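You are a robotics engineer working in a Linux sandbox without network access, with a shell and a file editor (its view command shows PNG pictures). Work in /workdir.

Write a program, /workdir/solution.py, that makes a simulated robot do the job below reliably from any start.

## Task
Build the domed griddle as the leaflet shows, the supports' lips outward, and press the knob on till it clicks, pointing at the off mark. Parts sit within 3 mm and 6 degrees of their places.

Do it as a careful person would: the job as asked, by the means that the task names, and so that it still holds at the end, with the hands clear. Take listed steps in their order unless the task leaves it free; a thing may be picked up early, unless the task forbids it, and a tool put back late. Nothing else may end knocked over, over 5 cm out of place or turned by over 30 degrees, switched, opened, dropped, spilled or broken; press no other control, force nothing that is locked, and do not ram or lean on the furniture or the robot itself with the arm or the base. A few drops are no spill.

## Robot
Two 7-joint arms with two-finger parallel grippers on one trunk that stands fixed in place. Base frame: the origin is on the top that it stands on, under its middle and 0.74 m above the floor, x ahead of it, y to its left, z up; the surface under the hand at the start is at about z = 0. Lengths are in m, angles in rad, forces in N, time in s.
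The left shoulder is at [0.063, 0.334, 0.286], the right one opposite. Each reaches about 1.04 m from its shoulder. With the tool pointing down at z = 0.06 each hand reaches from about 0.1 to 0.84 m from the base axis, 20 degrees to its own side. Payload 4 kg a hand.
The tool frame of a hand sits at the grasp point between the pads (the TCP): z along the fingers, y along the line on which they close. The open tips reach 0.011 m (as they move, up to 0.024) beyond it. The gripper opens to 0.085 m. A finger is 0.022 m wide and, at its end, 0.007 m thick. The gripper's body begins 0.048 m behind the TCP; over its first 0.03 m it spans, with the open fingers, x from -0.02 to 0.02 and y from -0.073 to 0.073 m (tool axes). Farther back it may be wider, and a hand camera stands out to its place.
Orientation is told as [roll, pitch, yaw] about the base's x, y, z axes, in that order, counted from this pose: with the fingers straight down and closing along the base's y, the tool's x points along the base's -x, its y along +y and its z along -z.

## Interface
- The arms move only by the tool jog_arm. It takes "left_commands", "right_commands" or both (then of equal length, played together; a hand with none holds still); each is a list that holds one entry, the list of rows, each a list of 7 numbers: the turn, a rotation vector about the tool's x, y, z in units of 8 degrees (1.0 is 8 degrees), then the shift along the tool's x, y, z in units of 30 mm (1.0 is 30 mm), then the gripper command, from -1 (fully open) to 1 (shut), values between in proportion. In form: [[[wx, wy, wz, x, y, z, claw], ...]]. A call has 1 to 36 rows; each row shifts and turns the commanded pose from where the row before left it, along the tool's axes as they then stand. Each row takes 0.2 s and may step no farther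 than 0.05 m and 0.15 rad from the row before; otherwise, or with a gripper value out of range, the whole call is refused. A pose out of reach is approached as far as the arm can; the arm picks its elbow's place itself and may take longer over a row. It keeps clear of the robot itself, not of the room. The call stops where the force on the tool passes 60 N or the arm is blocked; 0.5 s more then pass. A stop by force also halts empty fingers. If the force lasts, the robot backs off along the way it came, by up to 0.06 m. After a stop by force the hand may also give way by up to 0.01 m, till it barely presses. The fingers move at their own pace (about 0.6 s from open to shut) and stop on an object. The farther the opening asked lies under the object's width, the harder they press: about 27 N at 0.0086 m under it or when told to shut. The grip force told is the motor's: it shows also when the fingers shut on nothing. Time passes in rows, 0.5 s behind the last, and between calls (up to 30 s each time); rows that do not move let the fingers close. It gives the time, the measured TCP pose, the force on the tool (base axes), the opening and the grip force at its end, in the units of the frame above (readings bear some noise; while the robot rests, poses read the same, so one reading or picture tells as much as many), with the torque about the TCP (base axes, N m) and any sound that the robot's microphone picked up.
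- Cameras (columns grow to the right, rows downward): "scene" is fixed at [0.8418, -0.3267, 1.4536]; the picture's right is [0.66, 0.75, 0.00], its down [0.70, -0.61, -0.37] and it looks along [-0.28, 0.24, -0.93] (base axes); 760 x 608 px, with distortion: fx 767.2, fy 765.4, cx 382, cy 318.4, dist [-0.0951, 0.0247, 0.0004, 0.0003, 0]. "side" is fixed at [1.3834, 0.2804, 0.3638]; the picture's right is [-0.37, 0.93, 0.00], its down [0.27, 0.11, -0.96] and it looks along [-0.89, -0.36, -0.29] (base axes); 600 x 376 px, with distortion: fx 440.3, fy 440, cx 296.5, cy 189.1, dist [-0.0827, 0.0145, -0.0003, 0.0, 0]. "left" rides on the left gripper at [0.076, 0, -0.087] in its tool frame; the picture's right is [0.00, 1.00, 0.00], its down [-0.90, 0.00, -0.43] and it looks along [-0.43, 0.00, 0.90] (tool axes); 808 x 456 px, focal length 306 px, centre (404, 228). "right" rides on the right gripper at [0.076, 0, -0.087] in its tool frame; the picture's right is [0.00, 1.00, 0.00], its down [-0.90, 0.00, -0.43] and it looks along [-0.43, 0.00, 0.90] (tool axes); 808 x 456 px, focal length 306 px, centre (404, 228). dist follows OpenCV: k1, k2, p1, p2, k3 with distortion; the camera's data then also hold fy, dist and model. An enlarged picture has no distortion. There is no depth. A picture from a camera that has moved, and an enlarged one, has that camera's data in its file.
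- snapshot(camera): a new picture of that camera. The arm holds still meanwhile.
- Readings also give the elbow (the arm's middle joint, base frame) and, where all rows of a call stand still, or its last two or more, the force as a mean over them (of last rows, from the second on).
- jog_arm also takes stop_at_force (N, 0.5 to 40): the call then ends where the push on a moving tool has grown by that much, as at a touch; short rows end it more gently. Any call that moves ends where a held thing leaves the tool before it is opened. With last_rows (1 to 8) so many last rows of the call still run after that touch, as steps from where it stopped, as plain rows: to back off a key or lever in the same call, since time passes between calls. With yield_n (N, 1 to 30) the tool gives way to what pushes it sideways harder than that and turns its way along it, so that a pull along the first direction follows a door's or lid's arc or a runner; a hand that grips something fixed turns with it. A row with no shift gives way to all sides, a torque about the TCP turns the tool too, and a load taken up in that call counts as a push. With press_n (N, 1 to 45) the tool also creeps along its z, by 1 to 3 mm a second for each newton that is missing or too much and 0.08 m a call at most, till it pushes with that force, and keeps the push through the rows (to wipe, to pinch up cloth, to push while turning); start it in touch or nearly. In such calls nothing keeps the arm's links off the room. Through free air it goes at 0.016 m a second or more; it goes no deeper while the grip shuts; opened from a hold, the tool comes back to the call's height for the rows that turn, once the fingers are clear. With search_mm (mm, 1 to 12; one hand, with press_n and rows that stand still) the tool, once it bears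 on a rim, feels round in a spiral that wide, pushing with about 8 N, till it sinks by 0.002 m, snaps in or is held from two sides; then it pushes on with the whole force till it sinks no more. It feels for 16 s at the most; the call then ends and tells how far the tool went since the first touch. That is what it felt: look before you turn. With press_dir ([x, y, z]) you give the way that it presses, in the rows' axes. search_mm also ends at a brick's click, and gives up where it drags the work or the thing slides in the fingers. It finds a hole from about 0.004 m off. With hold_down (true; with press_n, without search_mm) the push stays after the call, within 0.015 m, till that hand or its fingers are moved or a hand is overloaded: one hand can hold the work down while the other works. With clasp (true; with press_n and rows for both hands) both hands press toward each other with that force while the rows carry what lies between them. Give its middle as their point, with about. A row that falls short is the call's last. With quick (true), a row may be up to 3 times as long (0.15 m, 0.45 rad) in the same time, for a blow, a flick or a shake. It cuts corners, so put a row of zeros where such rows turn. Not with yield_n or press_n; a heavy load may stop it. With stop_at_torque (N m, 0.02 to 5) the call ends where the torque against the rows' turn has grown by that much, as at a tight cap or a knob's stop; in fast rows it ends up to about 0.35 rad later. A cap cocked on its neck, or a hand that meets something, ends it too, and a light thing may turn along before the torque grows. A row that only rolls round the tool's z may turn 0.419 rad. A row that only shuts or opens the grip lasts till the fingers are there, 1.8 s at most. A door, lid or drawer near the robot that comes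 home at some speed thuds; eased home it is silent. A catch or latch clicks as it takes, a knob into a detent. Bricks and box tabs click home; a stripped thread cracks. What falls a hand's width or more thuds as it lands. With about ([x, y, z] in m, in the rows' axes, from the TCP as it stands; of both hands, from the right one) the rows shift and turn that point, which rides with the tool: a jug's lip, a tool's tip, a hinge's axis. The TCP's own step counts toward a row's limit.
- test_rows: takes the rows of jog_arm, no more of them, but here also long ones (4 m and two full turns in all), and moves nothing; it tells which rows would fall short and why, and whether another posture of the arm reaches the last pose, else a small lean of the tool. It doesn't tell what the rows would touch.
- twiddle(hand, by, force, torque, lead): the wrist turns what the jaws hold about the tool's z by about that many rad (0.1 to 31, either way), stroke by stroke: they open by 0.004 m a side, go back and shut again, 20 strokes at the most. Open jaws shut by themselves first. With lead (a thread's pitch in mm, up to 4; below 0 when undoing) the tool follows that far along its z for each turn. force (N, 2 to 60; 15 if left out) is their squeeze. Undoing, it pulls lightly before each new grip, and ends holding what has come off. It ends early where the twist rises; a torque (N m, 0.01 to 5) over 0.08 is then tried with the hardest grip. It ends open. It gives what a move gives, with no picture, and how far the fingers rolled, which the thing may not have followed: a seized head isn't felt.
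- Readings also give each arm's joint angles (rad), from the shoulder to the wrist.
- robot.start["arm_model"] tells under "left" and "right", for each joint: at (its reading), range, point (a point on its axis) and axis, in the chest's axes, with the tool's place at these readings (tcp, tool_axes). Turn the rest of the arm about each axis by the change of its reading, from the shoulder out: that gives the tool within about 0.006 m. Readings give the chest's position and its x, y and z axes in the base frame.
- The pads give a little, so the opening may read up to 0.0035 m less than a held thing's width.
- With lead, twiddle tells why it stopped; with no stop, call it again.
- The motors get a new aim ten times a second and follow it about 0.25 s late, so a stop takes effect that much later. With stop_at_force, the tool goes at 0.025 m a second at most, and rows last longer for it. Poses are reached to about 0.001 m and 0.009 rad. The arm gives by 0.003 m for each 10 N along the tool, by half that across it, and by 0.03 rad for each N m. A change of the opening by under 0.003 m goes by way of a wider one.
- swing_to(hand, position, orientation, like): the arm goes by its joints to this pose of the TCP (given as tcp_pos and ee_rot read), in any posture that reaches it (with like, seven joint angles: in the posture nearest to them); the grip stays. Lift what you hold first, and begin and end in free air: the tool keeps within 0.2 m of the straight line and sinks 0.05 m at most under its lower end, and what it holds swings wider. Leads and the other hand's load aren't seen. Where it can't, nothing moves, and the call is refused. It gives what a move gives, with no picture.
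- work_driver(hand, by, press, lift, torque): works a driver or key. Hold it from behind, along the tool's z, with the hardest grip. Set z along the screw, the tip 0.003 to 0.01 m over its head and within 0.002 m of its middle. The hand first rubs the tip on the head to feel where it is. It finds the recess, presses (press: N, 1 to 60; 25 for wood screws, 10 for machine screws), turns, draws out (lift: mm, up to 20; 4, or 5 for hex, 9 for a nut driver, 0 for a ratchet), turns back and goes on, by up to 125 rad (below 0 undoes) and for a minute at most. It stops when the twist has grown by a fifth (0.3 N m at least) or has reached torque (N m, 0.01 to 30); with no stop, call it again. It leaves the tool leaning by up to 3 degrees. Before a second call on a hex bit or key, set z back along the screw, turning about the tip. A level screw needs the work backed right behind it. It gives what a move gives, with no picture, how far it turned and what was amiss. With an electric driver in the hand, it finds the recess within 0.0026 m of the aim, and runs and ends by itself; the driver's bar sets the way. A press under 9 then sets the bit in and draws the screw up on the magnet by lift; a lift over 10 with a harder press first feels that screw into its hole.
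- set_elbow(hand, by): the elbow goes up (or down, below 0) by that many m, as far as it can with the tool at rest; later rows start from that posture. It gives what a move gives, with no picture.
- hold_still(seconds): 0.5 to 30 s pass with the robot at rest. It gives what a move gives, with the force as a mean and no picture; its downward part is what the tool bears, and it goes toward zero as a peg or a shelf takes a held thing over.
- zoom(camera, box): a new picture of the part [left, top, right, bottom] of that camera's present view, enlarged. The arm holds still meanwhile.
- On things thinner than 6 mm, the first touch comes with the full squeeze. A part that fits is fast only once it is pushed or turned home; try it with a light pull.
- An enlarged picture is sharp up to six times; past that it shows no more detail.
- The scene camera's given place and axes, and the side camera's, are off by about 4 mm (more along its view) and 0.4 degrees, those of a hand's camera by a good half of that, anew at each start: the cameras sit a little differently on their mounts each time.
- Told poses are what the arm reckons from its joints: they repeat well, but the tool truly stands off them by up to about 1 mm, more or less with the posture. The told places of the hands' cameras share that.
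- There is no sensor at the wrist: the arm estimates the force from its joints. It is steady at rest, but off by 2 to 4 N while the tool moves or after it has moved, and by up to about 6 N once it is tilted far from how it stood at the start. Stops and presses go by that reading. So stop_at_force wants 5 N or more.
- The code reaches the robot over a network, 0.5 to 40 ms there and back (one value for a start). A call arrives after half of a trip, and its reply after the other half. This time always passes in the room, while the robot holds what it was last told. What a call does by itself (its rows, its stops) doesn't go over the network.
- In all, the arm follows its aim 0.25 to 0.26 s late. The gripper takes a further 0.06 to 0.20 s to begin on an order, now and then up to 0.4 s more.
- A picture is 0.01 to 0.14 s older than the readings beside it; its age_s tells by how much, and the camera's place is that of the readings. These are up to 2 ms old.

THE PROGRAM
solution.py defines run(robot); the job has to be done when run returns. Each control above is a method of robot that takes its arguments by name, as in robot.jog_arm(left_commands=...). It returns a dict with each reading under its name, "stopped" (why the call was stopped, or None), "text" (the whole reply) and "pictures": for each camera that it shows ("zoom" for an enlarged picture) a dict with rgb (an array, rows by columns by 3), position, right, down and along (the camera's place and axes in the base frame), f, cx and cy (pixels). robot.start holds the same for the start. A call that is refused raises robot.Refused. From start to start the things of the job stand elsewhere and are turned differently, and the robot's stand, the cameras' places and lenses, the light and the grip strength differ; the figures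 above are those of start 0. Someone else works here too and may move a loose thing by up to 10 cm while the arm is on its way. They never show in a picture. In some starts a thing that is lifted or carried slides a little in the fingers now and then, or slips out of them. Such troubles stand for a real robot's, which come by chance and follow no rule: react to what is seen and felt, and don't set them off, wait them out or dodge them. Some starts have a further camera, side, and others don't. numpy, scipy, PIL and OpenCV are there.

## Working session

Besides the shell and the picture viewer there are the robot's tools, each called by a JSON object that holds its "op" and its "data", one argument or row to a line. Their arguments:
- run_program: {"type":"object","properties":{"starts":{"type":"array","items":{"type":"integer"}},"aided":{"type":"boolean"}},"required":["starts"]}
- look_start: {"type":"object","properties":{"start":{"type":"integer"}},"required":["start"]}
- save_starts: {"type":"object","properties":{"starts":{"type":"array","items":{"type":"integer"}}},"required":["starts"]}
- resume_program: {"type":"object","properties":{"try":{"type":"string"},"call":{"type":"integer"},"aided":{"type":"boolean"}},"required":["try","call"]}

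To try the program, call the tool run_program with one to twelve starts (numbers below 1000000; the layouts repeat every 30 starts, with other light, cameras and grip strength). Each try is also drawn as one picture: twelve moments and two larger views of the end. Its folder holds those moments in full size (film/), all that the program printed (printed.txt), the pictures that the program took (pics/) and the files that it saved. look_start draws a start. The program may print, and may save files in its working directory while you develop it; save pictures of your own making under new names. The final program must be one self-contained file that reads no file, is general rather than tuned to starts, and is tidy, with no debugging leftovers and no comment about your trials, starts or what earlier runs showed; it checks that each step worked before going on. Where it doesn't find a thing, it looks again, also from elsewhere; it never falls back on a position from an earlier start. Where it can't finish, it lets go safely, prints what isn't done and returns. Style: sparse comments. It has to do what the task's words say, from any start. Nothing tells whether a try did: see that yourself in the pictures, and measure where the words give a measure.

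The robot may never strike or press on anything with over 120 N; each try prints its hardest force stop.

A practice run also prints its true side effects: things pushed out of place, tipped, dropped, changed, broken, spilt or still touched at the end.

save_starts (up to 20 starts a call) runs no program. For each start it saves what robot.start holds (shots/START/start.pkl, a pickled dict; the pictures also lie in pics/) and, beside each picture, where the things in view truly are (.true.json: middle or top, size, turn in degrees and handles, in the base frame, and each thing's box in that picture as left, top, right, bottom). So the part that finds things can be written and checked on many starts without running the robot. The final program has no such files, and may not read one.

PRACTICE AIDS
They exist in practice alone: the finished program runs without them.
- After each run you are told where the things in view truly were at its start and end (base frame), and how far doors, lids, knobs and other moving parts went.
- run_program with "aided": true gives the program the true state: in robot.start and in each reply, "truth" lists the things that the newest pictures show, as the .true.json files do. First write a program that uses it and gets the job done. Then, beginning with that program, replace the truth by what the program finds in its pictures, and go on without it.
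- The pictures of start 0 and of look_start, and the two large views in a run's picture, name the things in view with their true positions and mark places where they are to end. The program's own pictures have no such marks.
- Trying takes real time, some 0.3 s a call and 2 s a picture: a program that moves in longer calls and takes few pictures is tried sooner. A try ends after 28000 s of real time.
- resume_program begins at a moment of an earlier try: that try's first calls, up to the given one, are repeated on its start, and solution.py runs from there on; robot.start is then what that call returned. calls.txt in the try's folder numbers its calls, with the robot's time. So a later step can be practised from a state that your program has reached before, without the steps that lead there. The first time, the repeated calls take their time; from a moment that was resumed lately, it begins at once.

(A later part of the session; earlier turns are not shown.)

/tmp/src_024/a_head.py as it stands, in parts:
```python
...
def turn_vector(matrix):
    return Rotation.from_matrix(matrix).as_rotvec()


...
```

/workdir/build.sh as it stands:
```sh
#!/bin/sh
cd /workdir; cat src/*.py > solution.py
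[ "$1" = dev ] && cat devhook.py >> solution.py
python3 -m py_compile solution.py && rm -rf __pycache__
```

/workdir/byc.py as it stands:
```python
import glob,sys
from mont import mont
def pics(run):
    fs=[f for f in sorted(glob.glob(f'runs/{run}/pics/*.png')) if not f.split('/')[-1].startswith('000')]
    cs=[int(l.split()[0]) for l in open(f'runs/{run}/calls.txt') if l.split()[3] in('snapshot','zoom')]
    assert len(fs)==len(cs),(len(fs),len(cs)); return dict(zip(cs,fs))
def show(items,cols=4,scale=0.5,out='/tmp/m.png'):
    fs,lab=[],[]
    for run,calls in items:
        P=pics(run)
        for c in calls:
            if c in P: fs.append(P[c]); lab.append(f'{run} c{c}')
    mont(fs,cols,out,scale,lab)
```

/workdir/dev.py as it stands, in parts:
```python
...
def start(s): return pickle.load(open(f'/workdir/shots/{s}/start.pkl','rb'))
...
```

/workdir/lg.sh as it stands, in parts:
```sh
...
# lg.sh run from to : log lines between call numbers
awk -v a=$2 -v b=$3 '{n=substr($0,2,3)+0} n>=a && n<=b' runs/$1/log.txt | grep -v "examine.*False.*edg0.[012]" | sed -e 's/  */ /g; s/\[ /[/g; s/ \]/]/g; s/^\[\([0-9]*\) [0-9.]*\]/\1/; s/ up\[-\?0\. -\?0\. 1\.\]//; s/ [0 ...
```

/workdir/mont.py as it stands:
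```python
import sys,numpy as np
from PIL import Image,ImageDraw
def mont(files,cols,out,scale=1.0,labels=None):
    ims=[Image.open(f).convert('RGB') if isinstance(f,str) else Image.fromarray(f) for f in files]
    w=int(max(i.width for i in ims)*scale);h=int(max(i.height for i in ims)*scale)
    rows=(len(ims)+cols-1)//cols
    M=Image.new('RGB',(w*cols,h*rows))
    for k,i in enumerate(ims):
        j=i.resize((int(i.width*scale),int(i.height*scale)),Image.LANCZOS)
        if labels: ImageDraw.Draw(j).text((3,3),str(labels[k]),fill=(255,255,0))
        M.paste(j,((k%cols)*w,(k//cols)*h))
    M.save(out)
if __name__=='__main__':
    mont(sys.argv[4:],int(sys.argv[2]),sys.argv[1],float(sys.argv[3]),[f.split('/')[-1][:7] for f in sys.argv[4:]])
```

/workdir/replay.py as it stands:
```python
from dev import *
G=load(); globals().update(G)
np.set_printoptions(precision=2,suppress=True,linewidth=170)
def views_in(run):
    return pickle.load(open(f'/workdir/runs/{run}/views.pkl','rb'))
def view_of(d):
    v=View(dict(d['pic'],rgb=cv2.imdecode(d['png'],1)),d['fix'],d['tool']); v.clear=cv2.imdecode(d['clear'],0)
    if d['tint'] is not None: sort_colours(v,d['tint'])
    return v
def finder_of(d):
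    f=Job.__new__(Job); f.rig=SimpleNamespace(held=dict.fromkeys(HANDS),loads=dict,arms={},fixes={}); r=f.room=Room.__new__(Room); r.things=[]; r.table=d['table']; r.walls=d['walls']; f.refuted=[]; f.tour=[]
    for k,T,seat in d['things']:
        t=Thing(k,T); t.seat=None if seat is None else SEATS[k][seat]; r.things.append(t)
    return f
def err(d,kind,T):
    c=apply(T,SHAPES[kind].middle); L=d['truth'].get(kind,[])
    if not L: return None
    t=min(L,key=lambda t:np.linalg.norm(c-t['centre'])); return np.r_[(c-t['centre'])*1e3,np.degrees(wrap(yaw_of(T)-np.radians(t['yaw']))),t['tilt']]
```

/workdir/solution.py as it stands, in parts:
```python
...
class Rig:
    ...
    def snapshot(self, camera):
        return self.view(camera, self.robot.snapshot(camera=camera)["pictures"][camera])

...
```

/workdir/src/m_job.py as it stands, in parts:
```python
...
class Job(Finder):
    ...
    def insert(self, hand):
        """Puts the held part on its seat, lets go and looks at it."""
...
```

```bash
cd /workdir && cat > /tmp/probe.py <<'E'
import numpy as np
def run(robot):
    seen = {}
    for r in (robot.start, robot.snapshot(camera="scene"), robot.snapshot(camera="left"), robot.snapshot(camera="right")):
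        for t in r.get("truth", []) or []:
            seen[t["name"], tuple(np.round(t["centre"], 2))] = t
    for (name, _), t in sorted(seen.items()):
        if "leaflet" not in name:
            print(name, t["centre"], t["yaw"], t.get("tilt"))
    for h in ("left", "right"):
        print(h, robot.start[h + "_tcp_pos"], robot.start[h + "_ee_rot"], robot.start[h + "_ft_force"], robot.start[h + "_finger_gap"])
E
cp /tmp/probe.py solution.py; python3 - <<'E'
from byc import *
show([('027_start123',[338,339,342,343,350,351])],cols=2,scale=1)
E
```

```text
(no output)
```

{"op": "resume_program", "data": {
  "try": "027_start123",
  "call": 345,
  "aided": true
}}

```text
start 123: the program ran to its end; ended at 643 s after 3 calls; force stops 0; side effects: sj dome is still touched; picture: runs/028_start123/film.png
truly, at the start (base frame, m): griddle base middle [0.39, 0.12, 0.034], turned -94.0 degrees; burner body middle [0.22, -0.096, 0.016], turned 167.0 degrees; flame ring middle [0.269, -0.206, 0.011], turned 115.0 degrees; burner cap middle [0.501, -0.363, 0.009], turned -54.0 degrees; dome support middle [0.485, -0.12, 0.031], turned -90.0 degrees; dome support middle [0.528, -0.175, 0.011], turned 1.0 degrees; dome support middle [0.436, -0.277, 0.011], turned -110.0 degrees; griddle dome middle [0.384, 0.473, 0.028], turned 108.0 degrees; control knob middle [0.417, -0.177, 0.011], turned 16.0 degrees; leaflet middle [0.657, 0.029, 0.133], turned -91.0 degrees
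truly, at the end (base frame, m): griddle base middle [0.39, 0.12, 0.034], turned -94.0 degrees; burner body middle [0.411, 0.111, 0.04], turned -94.0 degrees; flame ring middle [0.412, 0.119, 0.059], turned 125.0 degrees; burner cap middle [0.412, 0.119, 0.072], turned -44.0 degrees; dome support middle [0.358, 0.038, 0.067], turned -124.0 degrees; dome support middle [0.509, 0.112, 0.067], turned -4.0 degrees; dome support middle [0.369, 0.206, 0.067], turned 116.0 degrees; griddle dome middle [0.414, 0.12, 0.125], turned 86.0 degrees; control knob middle [0.285, 0.128, 0.052], turned -95.0 degrees; leaflet middle [0.658, 0.029, 0.133], turned -91.0 degrees
burner body [0.411, 0.111, 0.04] -94.0 0
burner cap [0.412, 0.119, 0.072] -44.0 0
control knob [0.285, 0.128, 0.052] -95.0 0
dome support [0.358, 0.038, 0.067] -124.0 0
dome support [0.369, 0.206, 0.067] 116.0 0
dome support [0.509, 0.112, 0.067] -4.0 0
flame ring [0.412, 0.119, 0.059] 125.0 0
griddle base [0.39, 0.12, 0.034] -94.0 0
griddle dome [0.414, 0.12, 0.125] 86.0 2
left [0.422, 0.2508, 0.1273] [0.019, 0.021, -1.634] [-1.9, -0.4, -1.3] 0.068
right [0.405, -0.0109, 0.1237] [0.028, 0.541, -1.618] [0.1, 1.9, -3.0] 0.068
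```

View /tmp/m.png

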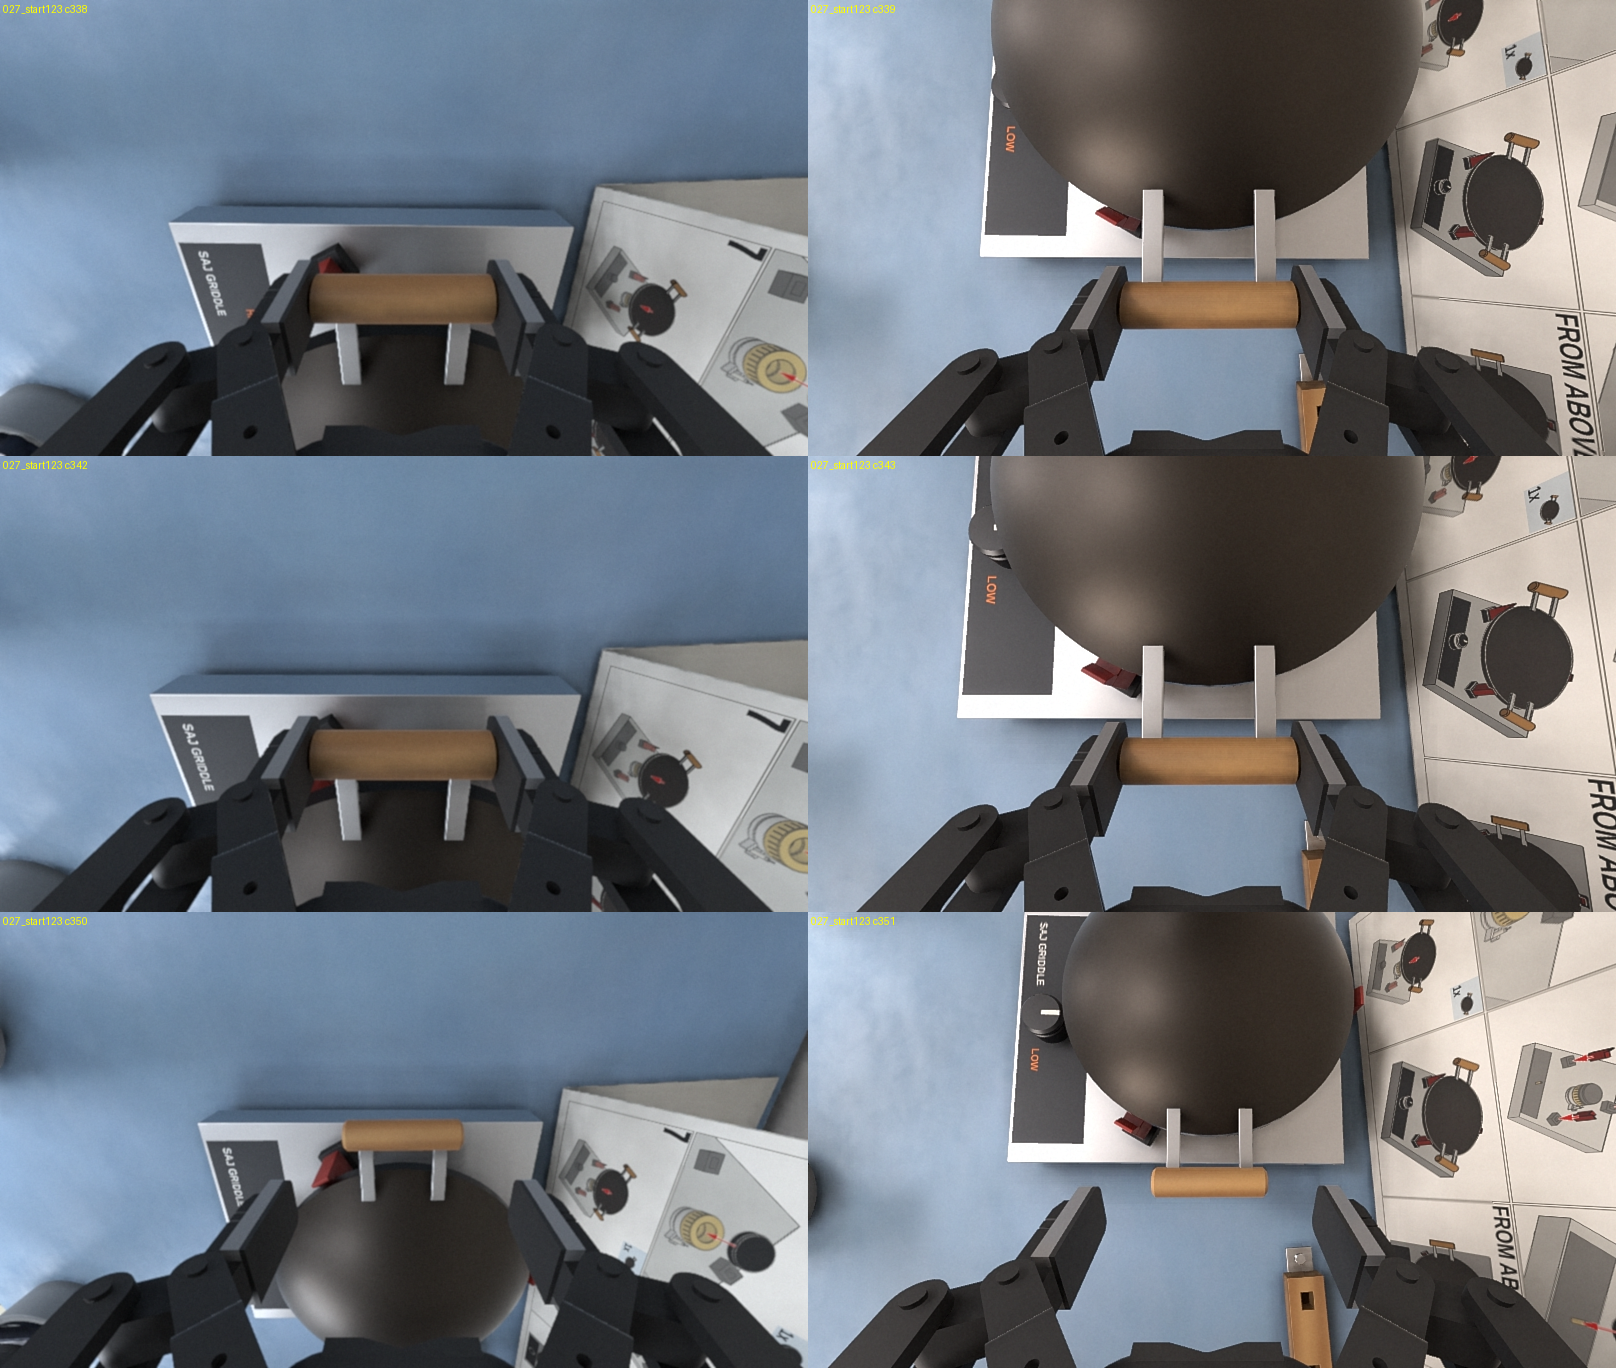

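```bash
cd /workdir && ./build.sh && for r in runs/026_* runs/02[0-3]_*; do [ -f $r/log.txt ] || continue; echo "== $r"; awk '/> seat_dome/{p=1} p' $r/log.txt | grep "dome fit\|measure_base" | sed -e 's/  */ /g; s/\[ /[/g; s/ \]/]/g; s/^\[\([0-9]*\) [0-9.]*\]/\1/; s/ [0-9.]*s$//' | cut -c1-130 | head -6; done 2>/dev/null | head -90
```

```text
== runs/026_start72
== runs/026_start74
== runs/026_start75
== runs/026_start76
== runs/026_start77
== runs/026_start78
== runs/026_start79
== runs/026_start80
== runs/026_start81
== runs/026_start82
== runs/026_start85
== runs/020_start1
== runs/020_start10
== runs/020_start12
== runs/020_start15
== runs/020_start16
== runs/020_start17
== runs/020_start19
== runs/020_start24
== runs/020_start29
== runs/020_start3
== runs/020_start5
== runs/020_start7
== runs/021_start0
== runs/021_start20
== runs/021_start22
== runs/021_start9
== runs/022_start1
== runs/022_start2
== runs/022_start20
== runs/022_start3
== runs/022_start4
== runs/022_start5
== runs/022_start6
== runs/022_start9
== runs/023_start60
== runs/023_start61
== runs/023_start62
== runs/023_start63
== runs/023_start64
== runs/023_start65
== runs/023_start66
== runs/023_start67
== runs/023_start68
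== runs/023_start69
== runs/023_start70
== runs/023_start71
```

```bash
cd /workdir && sed -n '1,/^def fit_edges/p' src/d_view.py; cat src/b_shapes.py; sed -n '90,140p' devhook.py
```

```text
# ---------------------------------------------------------------- pictures


class View:
    """A picture with its camera. Blockers are (shape, pose) pairs that may stand in front of things."""

    def __init__(self, picture, fix=None, tool=None):
        self.rgb = np.ascontiguousarray(picture["rgb"])
        axes = np.array([picture["right"], picture["down"], picture["along"]], float).T
        self.told = frame(picture["position"], Rotation.from_matrix(axes).as_matrix())
        self.pose = self.told if fix is None else self.told @ fix
        self.focal = np.array([picture["f"], picture.get("fy", picture["f"])])
        self.centre = np.array([picture["cx"], picture["cy"]]) - 0.5
        self.dist = np.array(picture.get("dist", np.zeros(5)), float)
        self.size = np.array(self.rgb.shape[1::-1])
        self.clear = np.ones(self.rgb.shape[:2], "u1")
        self.tool, self.blockers, self.blurred, self.colours = tool, [], {}, {}

    @property
    def eye(self):
        return self.pose[:3, 3]

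    def bend(self, r2):
        r2 = np.minimum(r2, 1.5)
        return 1 + r2 * (self.dist[0] + r2 * self.dist[1])

    def pixels(self, local):
        flat = local[..., :2] / np.maximum(local[..., 2:], 1e-3)
        return flat * self.bend((flat**2).sum(-1, keepdims=True)) * self.focal + self.centre

    def project(self, points):
        return self.pixels(apply(inv(self.pose), points))

    def on_level(self, pixels, z):
        flat = bent = (np.asarray(pixels, float) - self.centre) / self.focal
        for _ in range(5):
            flat = bent / self.bend((flat**2).sum(-1, keepdims=True))
        ray = np.concatenate([flat, np.ones_like(flat[..., :1])], -1) @ self.pose[:3, :3].T
        return self.eye + ray * (z - self.eye[2]) / np.minimum(ray[..., 2:], -1e-3)

    def holds(self, pixels, border=2):
        return ((pixels > border) & (pixels < self.size - 1 - border)).all(-1)

    def scale(self, point):
        """Pixels to the metre at that point."""
        return self.focal[0] / max((point - self.eye) @ self.pose[:3, 2], 0.02)

    def draw(self, image, solids, value, shrink=1, corner=0):
        for solid in solids:
            local = apply(inv(self.pose), solid)
            local = local[local[:, 2] > 0.015]
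            if len(local) > 2:
                pixels = (self.pixels(local).clip(-3e4, 3e4) + 0.5) / shrink - 0.5 - corner
                cv2.fillConvexPoly(image, cv2.convexHull(np.int32(16 * pixels)), value, shift=4)
        return image

    def unblocked(self, points):
        pixels = self.project(points)
        free = self.holds(pixels, 4) & (sample(self.clear, pixels) > 0)
        for shape, T in self.blockers:
            free &= ~shape.hides(apply(inv(T), self.eye), apply(inv(T), points))
        return free

    def smooth(self, sigma):
        sigma = round(2 * sigma) / 2
        if sigma not in self.blurred:
            self.blurred[sigma] = cv2.GaussianBlur(np.log(self.rgb.astype("f4") + 25), (0, 0), sigma)
        return self.blurred[sigma]


def sample(image, pixels):
    flat = np.asarray(pixels, "f4").reshape(-1, 2)
    grid = np.resize(flat, (len(flat) // 1024 + 1, 1024, 2))
    values = cv2.remap(image, grid, None, cv2.INTER_LINEAR, borderMode=cv2.BORDER_REPLICATE)
    return values.reshape(-1, *image.shape[2:])[: len(flat)].reshape(*np.shape(pixels)[:-1], *image.shape[2:])


def edge_samples(shape, T, view):
    """The shape's edge points that this view shows, with their pixels and the edges' normals there."""
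    shown = shape.edges(apply(inv(T), view.eye))
    points = apply(T, shape.points[shown])
    pixels = view.project(points)
    step = view.project(points + 1e-4 * shape.tangents[shown] @ T[:3, :3].T) - pixels
    keep = view.unblocked(points) & (np.linalg.norm(step, axis=1) > 2.5e-5 * view.scale(T[:3, 3]))
    return shape.points[shown][keep], pixels[keep], unit(step[keep, ::-1]) * [1, -1]


def nearest_edges(view, pixels, normals, reach):
    """For each pixel: the offset to the likeliest edge along its normal, and that edge's strength (0 to 1)."""
    sigma = float(np.clip(reach / 7, 1, 4))
    step = sigma / 2
    offsets = np.arange(-np.ceil(reach / step) - 2, np.ceil(reach / step) + 3) * step
    line = pixels[:, None] + offsets[:, None] * normals[:, None]
    along = 1.5 * sigma * normals[:, None, ::-1] * [1, -1]
    profile = sum(sample(view.smooth(sigma), line + k * along) for k in (-1, 0, 1)) / 3
    slope = np.linalg.norm(profile[:, 2:] - profile[:, :-2], axis=2)
    before, here, after, offsets = slope[:, :-2], slope[:, 1:-1], slope[:, 2:], offsets[2:-2]
    strength = here**2 / (here**2 + 0.04**2) * ((here > before) & (here >= after))
    best = (strength * here**0.25 * np.exp(-1.5 * (offsets / reach) ** 2)).argmax(1)
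    pick = np.arange(len(pixels)), best
    fine = (before[pick] - after[pick]) / np.minimum(before[pick] - 2 * here[pick] + after[pick], -1e-9) / 2
    return offsets[best] + step * fine.clip(-1, 1), strength[pick]


def nudge(x):
    return frame(x[:3], turn(x[3:6]))


def fit_edges(shape, views, poses, spread, reaches):
# ---------------------------------------------------------------- shapes


class Shape:
    """Convex solids, with marks (painted or sunk outlines on level faces), sampled along their edges."""

    def __init__(self, solids, marks=(), spacing=0.001):
        self.solids = [np.asarray(s, float) for s in solids]
        self.planes, lines = [], []
        for solid in self.solids:
            hull = ConvexHull(solid)
            self.planes.append(np.unique(hull.equations.round(5), axis=0))
            normal = hull.equations[:, :3]
            for i, (face, beside) in enumerate(zip(hull.simplices, hull.neighbors)):
                for k, j in enumerate(beside):
                    if j > i and normal[i] @ normal[j] < 0.9999:
                        lines.append((*solid[np.delete(face, k)], normal[i], normal[j]))
        for outline, facing in marks:
            lines += [(a, b, facing, -facing) for a, b in zip(outline, np.roll(outline, -1, 0))]
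        rows = []
        for a, b, one, other in lines:
            count = max(1, round(np.linalg.norm(b - a) / spacing))
            rows += [(a + (b - a) * (k + 0.5) / count, unit(b - a), one, other) for k in range(count)]
        self.points, self.tangents, self.one, self.other = np.array(rows).transpose(1, 0, 2)
        bend = (self.one * self.other).sum(1)
        self.mark, self.sharp = bend < -0.999, bend < 0.9
        self.vertices = np.vstack(self.solids)
        self.middle = (self.vertices.min(0) + self.vertices.max(0)) / 2
        self.half = self.vertices.max(0) - self.middle
        self.bounds = [np.vstack([p, np.c_[BALL, -(s @ BALL.T).max(0)]]) for p, s in zip(self.planes, self.solids)]
        self.radius = np.linalg.norm(self.vertices - self.middle, axis=1).max()

    def distance(self, points):
        return np.min([(points @ p[:, :3].T + p[:, 3]).max(-1) for p in self.bounds], 0)

    def hides(self, eye, points, slack=0.0002):
        hidden = np.zeros(len(points), bool)
        for p in self.planes:
            start = p[:, :3] @ eye + p[:, 3] + slack
            rate = (points - eye) @ p[:, :3].T
            t = -start / np.where(np.abs(rate) < 1e-12, 1e-12, rate)
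            hidden |= np.where(rate < 0, t, 0).max(1).clip(0) < np.where(rate >= 0, t, 1).min(1).clip(max=1)
        return hidden

    def edges(self, eye):
        """Indices of the edge samples that show from eye."""
        to_eye = unit(eye - self.points)
        a, b = (to_eye * self.one).sum(1) > 0, (to_eye * self.other).sum(1) > 0
        shown = np.flatnonzero(np.where(self.mark, a, (a != b) | (a & self.sharp)))
        return shown[~self.hides(eye, self.points[shown])]


def disc(radius, low, high, bevel=0.0, count=36):
    rings = [(radius - bevel, low), (radius, low + bevel), (radius, high - bevel), (radius - bevel, high)]
    return np.vstack([circle(r, z, count) for r, z in (rings if bevel else rings[1:3])])


def rectangle(xs, ys, z):
    return corners(xs, ys, [z])[[0, 1, 3, 2]]


    if new: log("calibrate", hand, mm(DEV.x[:3]), np.degrees(DEV.x[3:6]), f"share{DEV.share:.2f}", ps(s.room.one("base").pose), versus("base", s.room.one("base").pose))
Finder.calibrate = cal
def show_held(r, s, hand, view, *a, **k):
    l = s.rig.held[hand]; draw_fit("held_" + l.thing.kind, l.thing.shape, view.tool @ l.grip, view)
    return f"{l.thing.kind} change {r[0]*1e3:.1f}mm {np.degrees(r[1]):.1f}deg {versus(l.thing.kind, view.tool @ l.grip)}"
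trace(Job, "in_hand", show_held)
trace(None, "plan_move", lambda r, room, t, goal, *a, **k: f"{t.kind} " + (f"{r.hand} goal{ps(r.goal)} c{r.cost:.1f} w{r.width} lean{np.degrees(np.arccos(-0.99999*(t.pose @ r.tool)[2,2])):.0f} q{np.round(r.start,2)}" if r else "NONE"))
for n in ("plan_carry", "plan_drag"): trace(None, n, lambda r, *a, **k: "NONE" if not r else f"c{r.cost:.1f} {ps(r.goal)} " + " ".join(f"{h} w{g.width} lean{np.degrees(np.arccos(-0.99999*g.tool[2,2])):.0f} q{np.round(g.track[0],2)}..{np.round(g.track[-1],2)}" for h, g in r.grips.items()))
_route = Room.route
def route(s, hand, goal):
    t0 = time.process_time(); r = _route(s, hand, goal)
    if r is None or len(r) > 1: log("route", hand, r and len(r), f"{time.process_time()-t0:.1f}s")
    return r
Room.route = route
trace(Rig, "settle", lambda r, s, hand, T, *a: f"{mm(s.tool(hand)[:3,3]-T[:3,3])} {np.round(np.degrees(turn_vector(s.tool(hand)[:3,:3] @ T[:3,:3].T)),2)}")
_spot = Finder.spot
def spot(s, views):
    n = len(s.room.things); _spot(s, views)
    for t in s.room.things[n:]: log("spotted", t.kind, ps(t.pose), versus(t.kind, t.pose))
Finder.spot = spot
def show_sits(r, s, thing, *a):
    draw_fit("sits_" + thing.kind, thing.shape, DEV.seen.pose, DEV.last)
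    return f"{thing.kind} {r} off {ps(inv(s.room.one('base').pose @ thing.seat) @ DEV.seen.pose)} col{DEV.seen.colour:.2f} edg{DEV.seen.edges:.2f}{versus(thing.kind, DEV.seen.pose)}"
trace(Job, "sits", show_sits)
trace(Job, "lower", lambda r, s, hand, tool, *a: f"{r} {mm(s.rig.tool(hand)[:3,3]-tool[:3,3])}")
trace(Job, "carry", lambda r, s, *a, **k: " ".join(f"q{np.round(s.rig.joints(h),2)}" for h in HANDS))
for n in ("fit_part", "fit_dome", "take", "set_down", "check", "inspect", "ease_down"): trace(Job, n)
for n in ("study", "comb", "forget"): trace(Finder, n)
FORCE = 0.0
DOME_SLIP = False
_carry = Job.carry
def carry(s, *poses, **k):
    if DOME_SLIP and len(s.rig.loads()) == 2 and len(poses) == 2 and not hasattr(DEV, "domed"):
        DEV.domed = True; _carry(s, poses[0], between(poses[0], poses[1], DEV.rng.choice([0.05, 0.3, 0.6, 0.95])))
        DEV.pending = HANDS[DEV.rng.integers(2)]; drop(s.rig)
    return _carry(s, *poses, **k)
Job.carry = carry
_take = Job.take
def take(s, plan, replan):
    plan = _take(s, plan, replan)
    if not hasattr(DEV, "rng"): DEV.rng = np.random.default_rng(int(s.rig.robot.start["pictures"]["scene"]["rgb"].astype(int).sum())); DEV.forced = []
    if DEV.rng.random() < FORCE and DEV.forced.count(plan.thing.kind) < 1 + (plan.thing.kind == "support"):
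        DEV.forced.append(plan.thing.kind); DEV.pending = plan.hand
        if DEV.rng.random() < 0.55: drop(s.rig)
    return plan
def drop(rig):
    hand, DEV.pending = DEV.pending, None; log("FORCED DROP", rig.held[hand].thing.kind, mm(rig.tool(hand)[:3, 3]))
    rig.robot.robot.jog_arm(**{hand + "_commands": [[[0] * 6 + [max(-1, 1 - (rig.gap(hand) + 0.02) / 0.0425)]] * 3]})
    rig.robot.robot.jog_arm(**{hand + "_commands": [[[0] * 6 + [1]]]}); DEV.calls += 2
    rig.move(hand, rig.aims[hand], rest=1)
_swing = Rig.swing
```

```bash
cd /workdir && for r in runs/026_* runs/023_*; do echo "== $r $(grep plan_carry $r/log.txt | tail -1 | grep -o 'w0.[0-9]* lean[0-9]*' | tr '\n' ' ')"; awk '/plan_carry/{n=0} {L[n++]=$0} END{for(i=0;i<n;i++)print L[i]}' $r/log.txt | grep "dome fit\|measure_base" | tail -6 | sed -e 's/  */ /g; s/\[ /[/g; s/ \]/]/g' | awk '{k=($0~/dome fit/)?"D":"B"; match($0,/ERR.*/); e=substr($0,RSTART+3); sub(/ [0-9.]*s$/,"",e); sub(/dyaw[^ ]* /,"",e); sub(/tilt0 /,"",e); sub(/share/,"s",e); printf "%s%s | ", k, e} END{print ""}'; done; ls runs/026_start72 | head -5; ls runs/02[36]*/views.pkl | wc -l
```

```text
== runs/026_start72 w0.018 lean15 w0.018 lean15 
B[0.1 -0.2 2.6] s0.67 | D[-0.3 -0.7 0.] s0.80 | B[0. -0.2 2.6] s0.75 | D[-0.3 -0.6 0.6] s0.79 | B[-0. 0.2 2.5] s0.70 | D[-0.6 -0.4 0.] s0.65 | 
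== runs/026_start74 w0.018 lean0 w0.018 lean0 
B[1.2 0.2 2.7] s0.75 | D[1.3 0.6 1.3] s0.78 | B[0.9 0.3 2.7] s0.70 | D[1.2 0.3 1.] tilt1 s0.78 | B[1.1 0.1 2.8] s0.67 | D[1.4 0.3 -0.1] s0.67 | 
== runs/026_start75 w0.018 lean0 w0.018 lean30 
B[0.4 0.6 2.4] s0.81 | D[0.8 -0.1 0.4] tilt1 s0.73 | B[-0.2 0.4 2.4] s0.84 | D[1.4 -0.1 0.] s0.77 | B[0.5 0.6 2.5] s0.69 | D[0.2 0.4 0.1] s0.79 | 
== runs/026_start76 w0.018 lean30 w0.018 lean15 
B[1. -1.2 2.5] s0.55 | D[0.2 -0.2 2.1] s0.76 | B[0.7 -1. 2.6] s0.59 | D[0. -0.9 1.4] s0.82 | B[0.1 -0.4 2.7] s0.56 | D[0.1 -0.3 1.] s0.67 | 
== runs/026_start77 w0.068 lean15 w0.018 lean15 
B[-0.4 0.1 2.8] s0.67 | D[-0.5 1.3 1.7] s0.86 | B[-0.5 0.2 2.8] s0.71 | D[-0.2 1.5 0.8] tilt1 s0.85 | B[-0.4 -0. 2.9] s0.54 | D[-0.3 0.9 1.] s0.63 | 
== runs/026_start78 w0.068 lean0 w0.068 lean15 
B[0.3 -1. 2.4] s0.78 | D[0.2 -0.4 0.5] s0.81 | B[0.3 -0.9 2.4] s0.82 | D[0. -0.5 0.6] s0.80 | B[0.6 -0.8 2.5] s0.74 | D[0.1 -0.6 0.5] s0.82 | 
== runs/026_start79 w0.068 lean0 w0.018 lean30 
B[-1. 0.4 2.6] s0.81 | D[-0.9 0.8 0.8] s0.74 | B[-0.8 0.3 2.7] s0.86 | D[-1.5 0.6 0.9] s0.75 | B[-0.7 0.5 2.6] s0.77 | D[-1.1 0.4 -0.6] s0.76 | 
== runs/026_start80 w0.068 lean15 w0.018 lean30 
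B[-0.7 0.1 2.] s0.73 | D[0.2 -0. -0.1] s0.85 | B[-0.5 -0.2 2.] s0.81 | D[-0.4 -0.7 0.6] tilt1 s0.88 | B[-0.2 -0.1 2.1] s0.67 | D[0.1 0.3 -0.3] s0.71 | 
== runs/026_start81 w0.018 lean30 w0.018 lean30 
B[-0.9 -0.3 2.8] s0.59 | D[-0.1 -0.4 0.9] tilt1 s0.81 | B[-1.3 0.2 2.8] s0.66 | D[-0.5 0.1 1.] tilt1 s0.79 | B[-2.1 -1.2 2.8] s0.46 | D[-1.3 -0.8 -0.2] s0.53 | 
== runs/026_start82 w0.018 lean15 w0.018 lean15 
B[-0.8 -0.6 2.6] s0.57 | D[0.1 -0.9 1.4] s0.75 | B[-0.6 -0.5 2.6] s0.66 | D[0.3 -0.1 1.3] s0.75 | B[0.6 -0.5 2.6] s0.56 | D[-0.2 -1. 0.4] s0.68 | 
== runs/026_start85 w0.018 lean15 w0.018 lean15 
B[0.2 -0.5 2.5] s0.66 | D[0.4 -0.7 0.7] tilt1 s0.80 | B[0.1 -0.6 2.5] s0.77 | D[0.2 -0.8 1.4] s0.80 | B[0. -0.6 2.5] s0.72 | D[0.1 -0.4 0.5] s0.74 | 
== runs/023_start60 w0.018 lean30 w0.018 lean0 
B[1.4 -0.6 2.5] s0.65 | D[1.5 0.2 -0.3] s0.60 | B[1.6 -0.7 2.5] s0.66 | D[1.9 0. -0.7] s0.66 | B[1.5 -0.5 2.5] s0.65 | D[0.7 0.5 -1.3] s0.50 | 
== runs/023_start61 w0.068 lean0 w0.068 lean30 
B[0.1 0.5 2.6] s0.85 | D[-0.3 0.2 0.1] tilt1 s0.85 | B[0. 0.6 2.5] s0.86 | D[0.1 0.2 0.6] s0.81 | B[0.1 0.5 2.6] s0.74 | D[0.3 0.9 0.4] s0.87 | 
== runs/023_start62 w0.018 lean15 w0.018 lean30 
B[-0.4 -0.2 2.4] s0.71 | D[-0.5 0.2 0.6] s0.72 | B[-0.4 -0.2 2.4] s0.77 | D[0.4 0.9 0.9] s0.73 | B[1.2 -0.1 2.4] s0.65 | D[0.6 0.6 0.1] s0.76 | 
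== runs/023_start63 w0.068 lean0 w0.068 lean30 
B[-0.5 0.8 2.4] s0.70 | D[0.1 1.1 0.5] s0.82 | B[-0.5 0.8 2.5] s0.59 | D[0.1 0.4 0.2] tilt1 s0.83 | B[-0.8 1.4 2.7] s0.64 | D[-0.2 1.3 0.3] s0.75 | 
== runs/023_start64 w0.018 lean30 w0.018 lean15 
B[0.5 -0.4 2.1] s0.64 | D[0.9 0.2 0.6] s0.71 | B[-0.9 -0.2 2.1] s0.73 | D[0.4 0.5 0.4] s0.72 | B[1.6 -0.7 2.1] s0.57 | D[0.2 -0.1 -0.2] s0.72 | 
== runs/023_start65 w0.068 lean0 w0.018 lean0 
B[0.5 0.8 2.6] s0.67 | D[0.5 0.8 -0.7] tilt1 s0.59 | B[0.3 0.8 2.6] s0.77 | D[0.3 1.2 -1.5] s0.60 | B[0.5 -0.3 2.6] s0.63 | D[-0.1 0.2 -0.2] s0.62 | 
== runs/023_start66 w0.018 lean15 w0.068 lean15 
B[0.9 0.2 2.4] s0.77 | D[0.9 0.3 0.2] tilt1 s0.85 | B[1. 0.3 2.4] s0.75 | D[1. 0.3 1.4] s0.85 | B[1.1 0.2 2.4] s0.70 | D[0.4 0.3 -0.1] s0.78 | 
== runs/023_start67 w0.018 lean0 w0.018 lean0 
B[0.5 -1.3 2.4] s0.45 | D[0.8 -1.3 2.2] s0.60 | B[0.5 -1. 2.4] s0.49 | D[0.8 -0.6 1.3] tilt1 s0.62 | B[0.8 0.2 2.5] s0.45 | D[0.6 -0.4 0.3] s0.56 | 
== runs/023_start68 w0.018 lean30 w0.018 lean30 
B[-1.5 -0.4 2.7] s0.66 | D[-0.4 0. 1.7] tilt1 s0.74 | B[-1.4 -0.1 2.7] s0.65 | D[-0.7 0.4 1.2] tilt1 s0.76 | B[-1.2 0.7 2.7] s0.42 | D[-0.5 -0.3 1.3] s0.60 | 
== runs/023_start69 w0.018 lean15 w0.018 lean15 
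B[-0. -0.7 2.7] s0.66 | D[0.3 -0.5 1.] tilt1 s0.85 | B[0.1 -0.8 2.6] s0.69 | D[0.1 -0.3 0.1] s0.86 | B[-0. -0.6 2.6] s0.73 | D[-0.5 0.1 -0.2] s0.74 | 
== runs/023_start70 w0.018 lean30 w0.018 lean0 
B[0.2 0.5 2.3] s0.72 | D[-0.7 -0.4 0.6] tilt1 s0.79 | B[0.2 0.4 2.3] s0.77 | D[-0.7 -0.9 0.2] tilt1 s0.79 | B[0.6 0.1 2.3] s0.66 | D[0.1 -0.4 0.1] s0.67 | 
== runs/023_start71 w0.018 lean30 w0.018 lean30 
B[-0.2 0.1 1.9] s0.82 | D[-0.1 0.2 0.4] tilt1 s0.78 | B[0. 0.2 1.9] s0.77 | D[0.2 0.6 0.4] tilt1 s0.78 | B[-0.1 0.3 1.9] s0.52 | D[-0.1 1. -0.] s0.69 | 
calls.txt
f016_001_ex_body.jpg
f019_002_ex_body.jpg
f025_003_base.jpg
f028_004_held_body.jpg
23
```

```bash
cd /workdir && ./build.sh dev && tail -25 devhook.py | cut -c1-200; du -sh runs | tail -1; df -h /workdir | tail -1
```

```text
def take(s, plan, replan):
    plan = _take(s, plan, replan)
    if not hasattr(DEV, "rng"): DEV.rng = np.random.default_rng(int(s.rig.robot.start["pictures"]["scene"]["rgb"].astype(int).sum())); DEV.forced = []
    if DEV.rng.random() < FORCE and DEV.forced.count(plan.thing.kind) < 1 + (plan.thing.kind == "support"):
        DEV.forced.append(plan.thing.kind); DEV.pending = plan.hand
        if DEV.rng.random() < 0.55: drop(s.rig)
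    return plan
def drop(rig):
    hand, DEV.pending = DEV.pending, None; log("FORCED DROP", rig.held[hand].thing.kind, mm(rig.tool(hand)[:3, 3]))
    rig.robot.robot.jog_arm(**{hand + "_commands": [[[0] * 6 + [max(-1, 1 - (rig.gap(hand) + 0.02) / 0.0425)]] * 3]})
    rig.robot.robot.jog_arm(**{hand + "_commands": [[[0] * 6 + [1]]]}); DEV.calls += 2
    rig.move(hand, rig.aims[hand], rest=1)
_swing = Rig.swing
def swing(s, hand, goal):
    if getattr(DEV, "pending", None) == hand and s.held[hand]:
        DEV.pending = None; _swing(s, hand, s.joints(hand) + DEV.rng.uniform(0.3, 1) * (goal - s.joints(hand))); DEV.pending = hand; drop(s)
    _swing(s, hand, goal)
Rig.swing = swing
Job.take = take
_run = run
def run(robot):
    try: _run(Spy(robot))
    except Exception: log(traceback.format_exc()); print(traceback.format_exc()[-600:])
    finally:
        pickle.dump(DEV.views, open("views.pkl", "wb")); print("calls", DEV.calls, "clock", DEV.rig.state["clock"])
11G	runs
/dev/vda        252G   13G   69G  16% /
```

{"op": "run_program", "data": {
  "starts": [123,119],
  "aided": true
}}

```text
start 123: the program ran to its end; ended at 592 s after 321 calls; force stops 0; side effects: none; picture: runs/029_start123/film.png
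truly, at the start (base frame, m): griddle base middle [0.39, 0.12, 0.034], turned -94.0 degrees; burner body middle [0.22, -0.096, 0.016], turned 167.0 degrees; flame ring middle [0.269, -0.206, 0.011], turned 115.0 degrees; burner cap middle [0.501, -0.363, 0.009], turned -54.0 degrees; dome support middle [0.485, -0.12, 0.031], turned -90.0 degrees; dome support middle [0.528, -0.175, 0.011], turned 1.0 degrees; dome support middle [0.436, -0.277, 0.011], turned -110.0 degrees; griddle dome middle [0.384, 0.473, 0.028], turned 108.0 degrees; control knob middle [0.417, -0.177, 0.011], turned 16.0 degrees; leaflet middle [0.657, 0.029, 0.133], turned -91.0 degrees
truly, at the end (base frame, m): griddle base middle [0.39, 0.12, 0.034], turned -94.0 degrees; burner body middle [0.411, 0.111, 0.04], turned -93.0 degrees; flame ring middle [0.411, 0.118, 0.059], turned -155.0 degrees; burner cap middle [0.411, 0.117, 0.072], turned 2.0 degrees; dome support middle [0.358, 0.038, 0.067], turned -124.0 degrees; dome support middle [0.37, 0.206, 0.067], turned 116.0 degrees; dome support middle [0.509, 0.112, 0.067], turned -4.0 degrees; griddle dome middle [0.413, 0.118, 0.11], turned 86.0 degrees; control knob middle [0.285, 0.128, 0.052], turned -94.0 degrees; leaflet middle [0.657, 0.029, 0.133], turned -91.0 degrees
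Trouble: the ring isn't gripped
Trouble: the ring isn't where it was
Trouble: the support slipped out of the fingers
Trouble: the support slipped out of the fingers
Trouble: the support slipped out of the fingers
Trouble: the support isn't where it was
The griddle is built.
calls 321 clock 592.0

start 119: the program ran to its end; ended at 374 s after 230 calls; force stops 0; side effects: none; picture: runs/029_start119/film.png
truly, at the start (base frame, m): griddle base middle [0.407, -0.009, 0.034], turned -178.0 degrees; burner body middle [0.169, 0.029, 0.016], turned 112.0 degrees; flame ring middle [0.142, 0.146, 0.011], turned 151.0 degrees; burner cap middle [-0.005, -0.125, 0.009], turned 29.0 degrees; dome support middle [0.442, -0.201, 0.026], turned 161.0 degrees; dome support middle [0.278, -0.216, 0.026], turned -131.0 degrees; dome support middle [0.126, -0.281, 0.026], turned 67.0 degrees; griddle dome middle [0.773, 0.072, 0.028], turned 142.0 degrees; control knob middle [0.247, 0.027, 0.011], turned -158.0 degrees; leaflet middle [0.451, -0.366, 0.133], turned 178.0 degrees
truly, at the end (base frame, m): griddle base middle [0.407, -0.009, 0.034], turned -178.0 degrees; burner body middle [0.402, -0.033, 0.04], turned -178.0 degrees; flame ring middle [0.409, -0.033, 0.059], turned 76.0 degrees; burner cap middle [0.409, -0.033, 0.072], turned 106.0 degrees; dome support middle [0.49, 0.02, 0.067], turned 32.0 degrees; dome support middle [0.412, -0.129, 0.067], turned -88.0 degrees; dome support middle [0.322, 0.013, 0.067], turned 152.0 degrees; griddle dome middle [0.409, -0.033, 0.11], turned 2.0 degrees; control knob middle [0.403, 0.096, 0.052], turned -178.0 degrees; leaflet middle [0.451, -0.366, 0.133], turned 178.0 degrees
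The griddle is built.
calls 230 clock 373.6
```

```bash
cd /workdir && export OMP_NUM_THREADS=1 OPENBLAS_NUM_THREADS=1 && cat > /tmp/collect.py <<'E'
import sys; sys.path.insert(0,'/workdir')
from replay import *
import os
cases=[]
for r in sorted(glob.glob('/workdir/runs/02[2369]_*')):
    if not os.path.exists(r+'/views.pkl'): continue
    V=views_in(r.split('/')[-1])
    ks=[k for k in range(len(V)-1) if V[k]['camera']=='left' and V[k+1]['camera']=='right' and V[k]['held'].get('left',('',))[0]=='dome' and len(V[k]['held'])==2]
    if len(ks)<2: continue
    ks=ks[-2:]+[ks[-1]+2]
    if ks[-1]+1>=len(V) or V[ks[-1]]['held']: continue
    cases.append((r.split('/')[-1],[(V[k],V[k+1]) for k in ks]))
pickle.dump(cases,open('/tmp/domecases.pkl','wb')); print(len(cases))
for n,c in cases[-2:]:
    print(n,[ (p[1]['truth']['dome'][0]['centre'],p[1]['truth']['dome'][0]['tilt']) for p in c], c[0][1]['truth']['dome'][0].keys())
    print([np.round(np.r_[d['fix'][:3,3]*1e3,np.degrees(turn_vector(d['fix'][:3,:3]))],2) for d in c[0]])
E
python3 /tmp/collect.py; awk '/plan_carry/{n=0} {L[n++]=$0} END{for(i=0;i<n;i++)print L[i]}' runs/029_start123/log.txt | sed -e 's/  */ /g; s/\[ /[/g; s/ \]/]/g; s/ q\[.*//' | cut -c1-190 | grep -v "test\|carry" | tail -16
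```

```text
33
029_start119 [([0.408, -0.033, 0.142], 0), ([0.408, -0.032, 0.125], 0), ([0.409, -0.033, 0.11], 0)] dict_keys(['name', 'centre', 'size', 'yaw', 'tilt', 'foot_top_z'])
[array([-0.48, -0.12,  2.26, -0.09,  0.19,  0.08]), array([ 2.69, -0.02,  1.13, -0.31,  0.12, -0.06])]
029_start123 [([0.413, 0.117, 0.142], 0), ([0.411, 0.119, 0.124], 0), ([0.413, 0.118, 0.11], 0)] dict_keys(['name', 'centre', 'size', 'yaw', 'tilt', 'foot_top_z'])
[array([ 0.02,  2.47,  1.36, -0.2 ,  0.02, -0.01]), array([ 0.29,  0.19, -1.84, -0.02,  0.12, -0.02])]
[302 563.3] dome fit [383.8 472. -0.] yaw108.2 up[-0. 0. 1.] ERR[-0.2 -1. -0.7] dyaw0.2 tilt0 share0.59
[303 563.3] . jog_a 1 l[344.1 595.8 120.5] F[-2.7 0.5 -0.1] g0.0851 r[430.6 330.5 119.8] F[-0.1 -0.3 1.3] g0.0851 
[304 565.4] . jog_a 22 stop_=7 l[343.7 595.2 28.1] F[-1. 1.7 0.2] g0.0851 r[424.8 346.1 27.8] F[-0.1 -0.3 0.7] g0.0851 
[305 570.4] . jog_a 1 l[343.9 595.1 28.3] F[-0.8 -0.1 0.5] g0.068 r[425.3 345.9 28.] F[-0.1 0. 1.1] g0.068 
[307 572.4] . jog_a 26 l[421.9 245.6 143.4] F[-1.5 -1.6 -2.9] g0.068 r[404. -14. 144.2] F[1. 4.5 -1.6] g0.068 
[309 578.2] measure_base [388.6 120.2 0.2] yaw-93.8 up[-0. -0. 1.] ERR[-1.3 0.2 2.7] dyaw0.2 tilt0 share0.85 0.4s
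[309 578.2] dome fit [412.2 116.9 116.] yaw85.9 up[0. 0.01 1.] ERR[-0.4 -0.2 1.3] dyaw-0.1 tilt0 share0.83
[311 578.2] . jog_a 4 l[419.1 248.4 124.9] F[0.2 -2.4 -1.7] g0.068 r[402.7 -11.5 126.3] F[0.4 4.3 -1.] g0.068 
[313 582.5] measure_base [388.6 120.2 0.3] yaw-93.9 up[0. -0. 1.] ERR[-1.3 0.1 2.8] dyaw0.1 tilt0 share0.84 0.4s
[313 582.5] dome fit [410.6 119.3 98.2] yaw86.2 up[-0. 0. 1.] ERR[-0.3 0.3 1.5] dyaw0.2 tilt0 share0.83
[315 582.5] . jog_a 3 l[420.7 247.6 125.] F[-2.4 -4.2 -3.] g0.068 r[403.9 -12.1 125.7] F[1.4 4.7 -2.1] g0.068 
[317 586.6] . jog_a 11 stop_=6 l[420.6 247.2 110.6] F[-2.7 -1.4 -1.9] g0.068 r[403.6 -12.2 111.6] F[0.5 3.6 -1.1] g0.068 STOP in row 10 (right hand): touch 
[318 589.2] . jog_a 1 l[420.6 248.8 110.8] F[-2.7 0.3 -0.4] g0.0845 r[403.7 -13.5 112.] F[-0.3 1.3 0.3] g0.0845 
[319 590.3] . jog_a 6 l[420.2 250.6 175.7] F[-1.5 0. 0.] g0.0845 r[402.5 -24.3 177.1] F[-0.3 -0.6 0.6] g0.0845 
[321 592.0] measure_base [388.5 120.7 0.4] yaw-93.9 up[0. -0. 1.] ERR[-1.4 0.7 2.9] dyaw0.1 tilt0 share0.79 0.4s
[321 592.0] dome fit [411.7 118.4 83.7] yaw86.0 up[0. 0.01 1.] ERR[-1. 0.4 1.1] dyaw0.0 tilt0 share0.77
```

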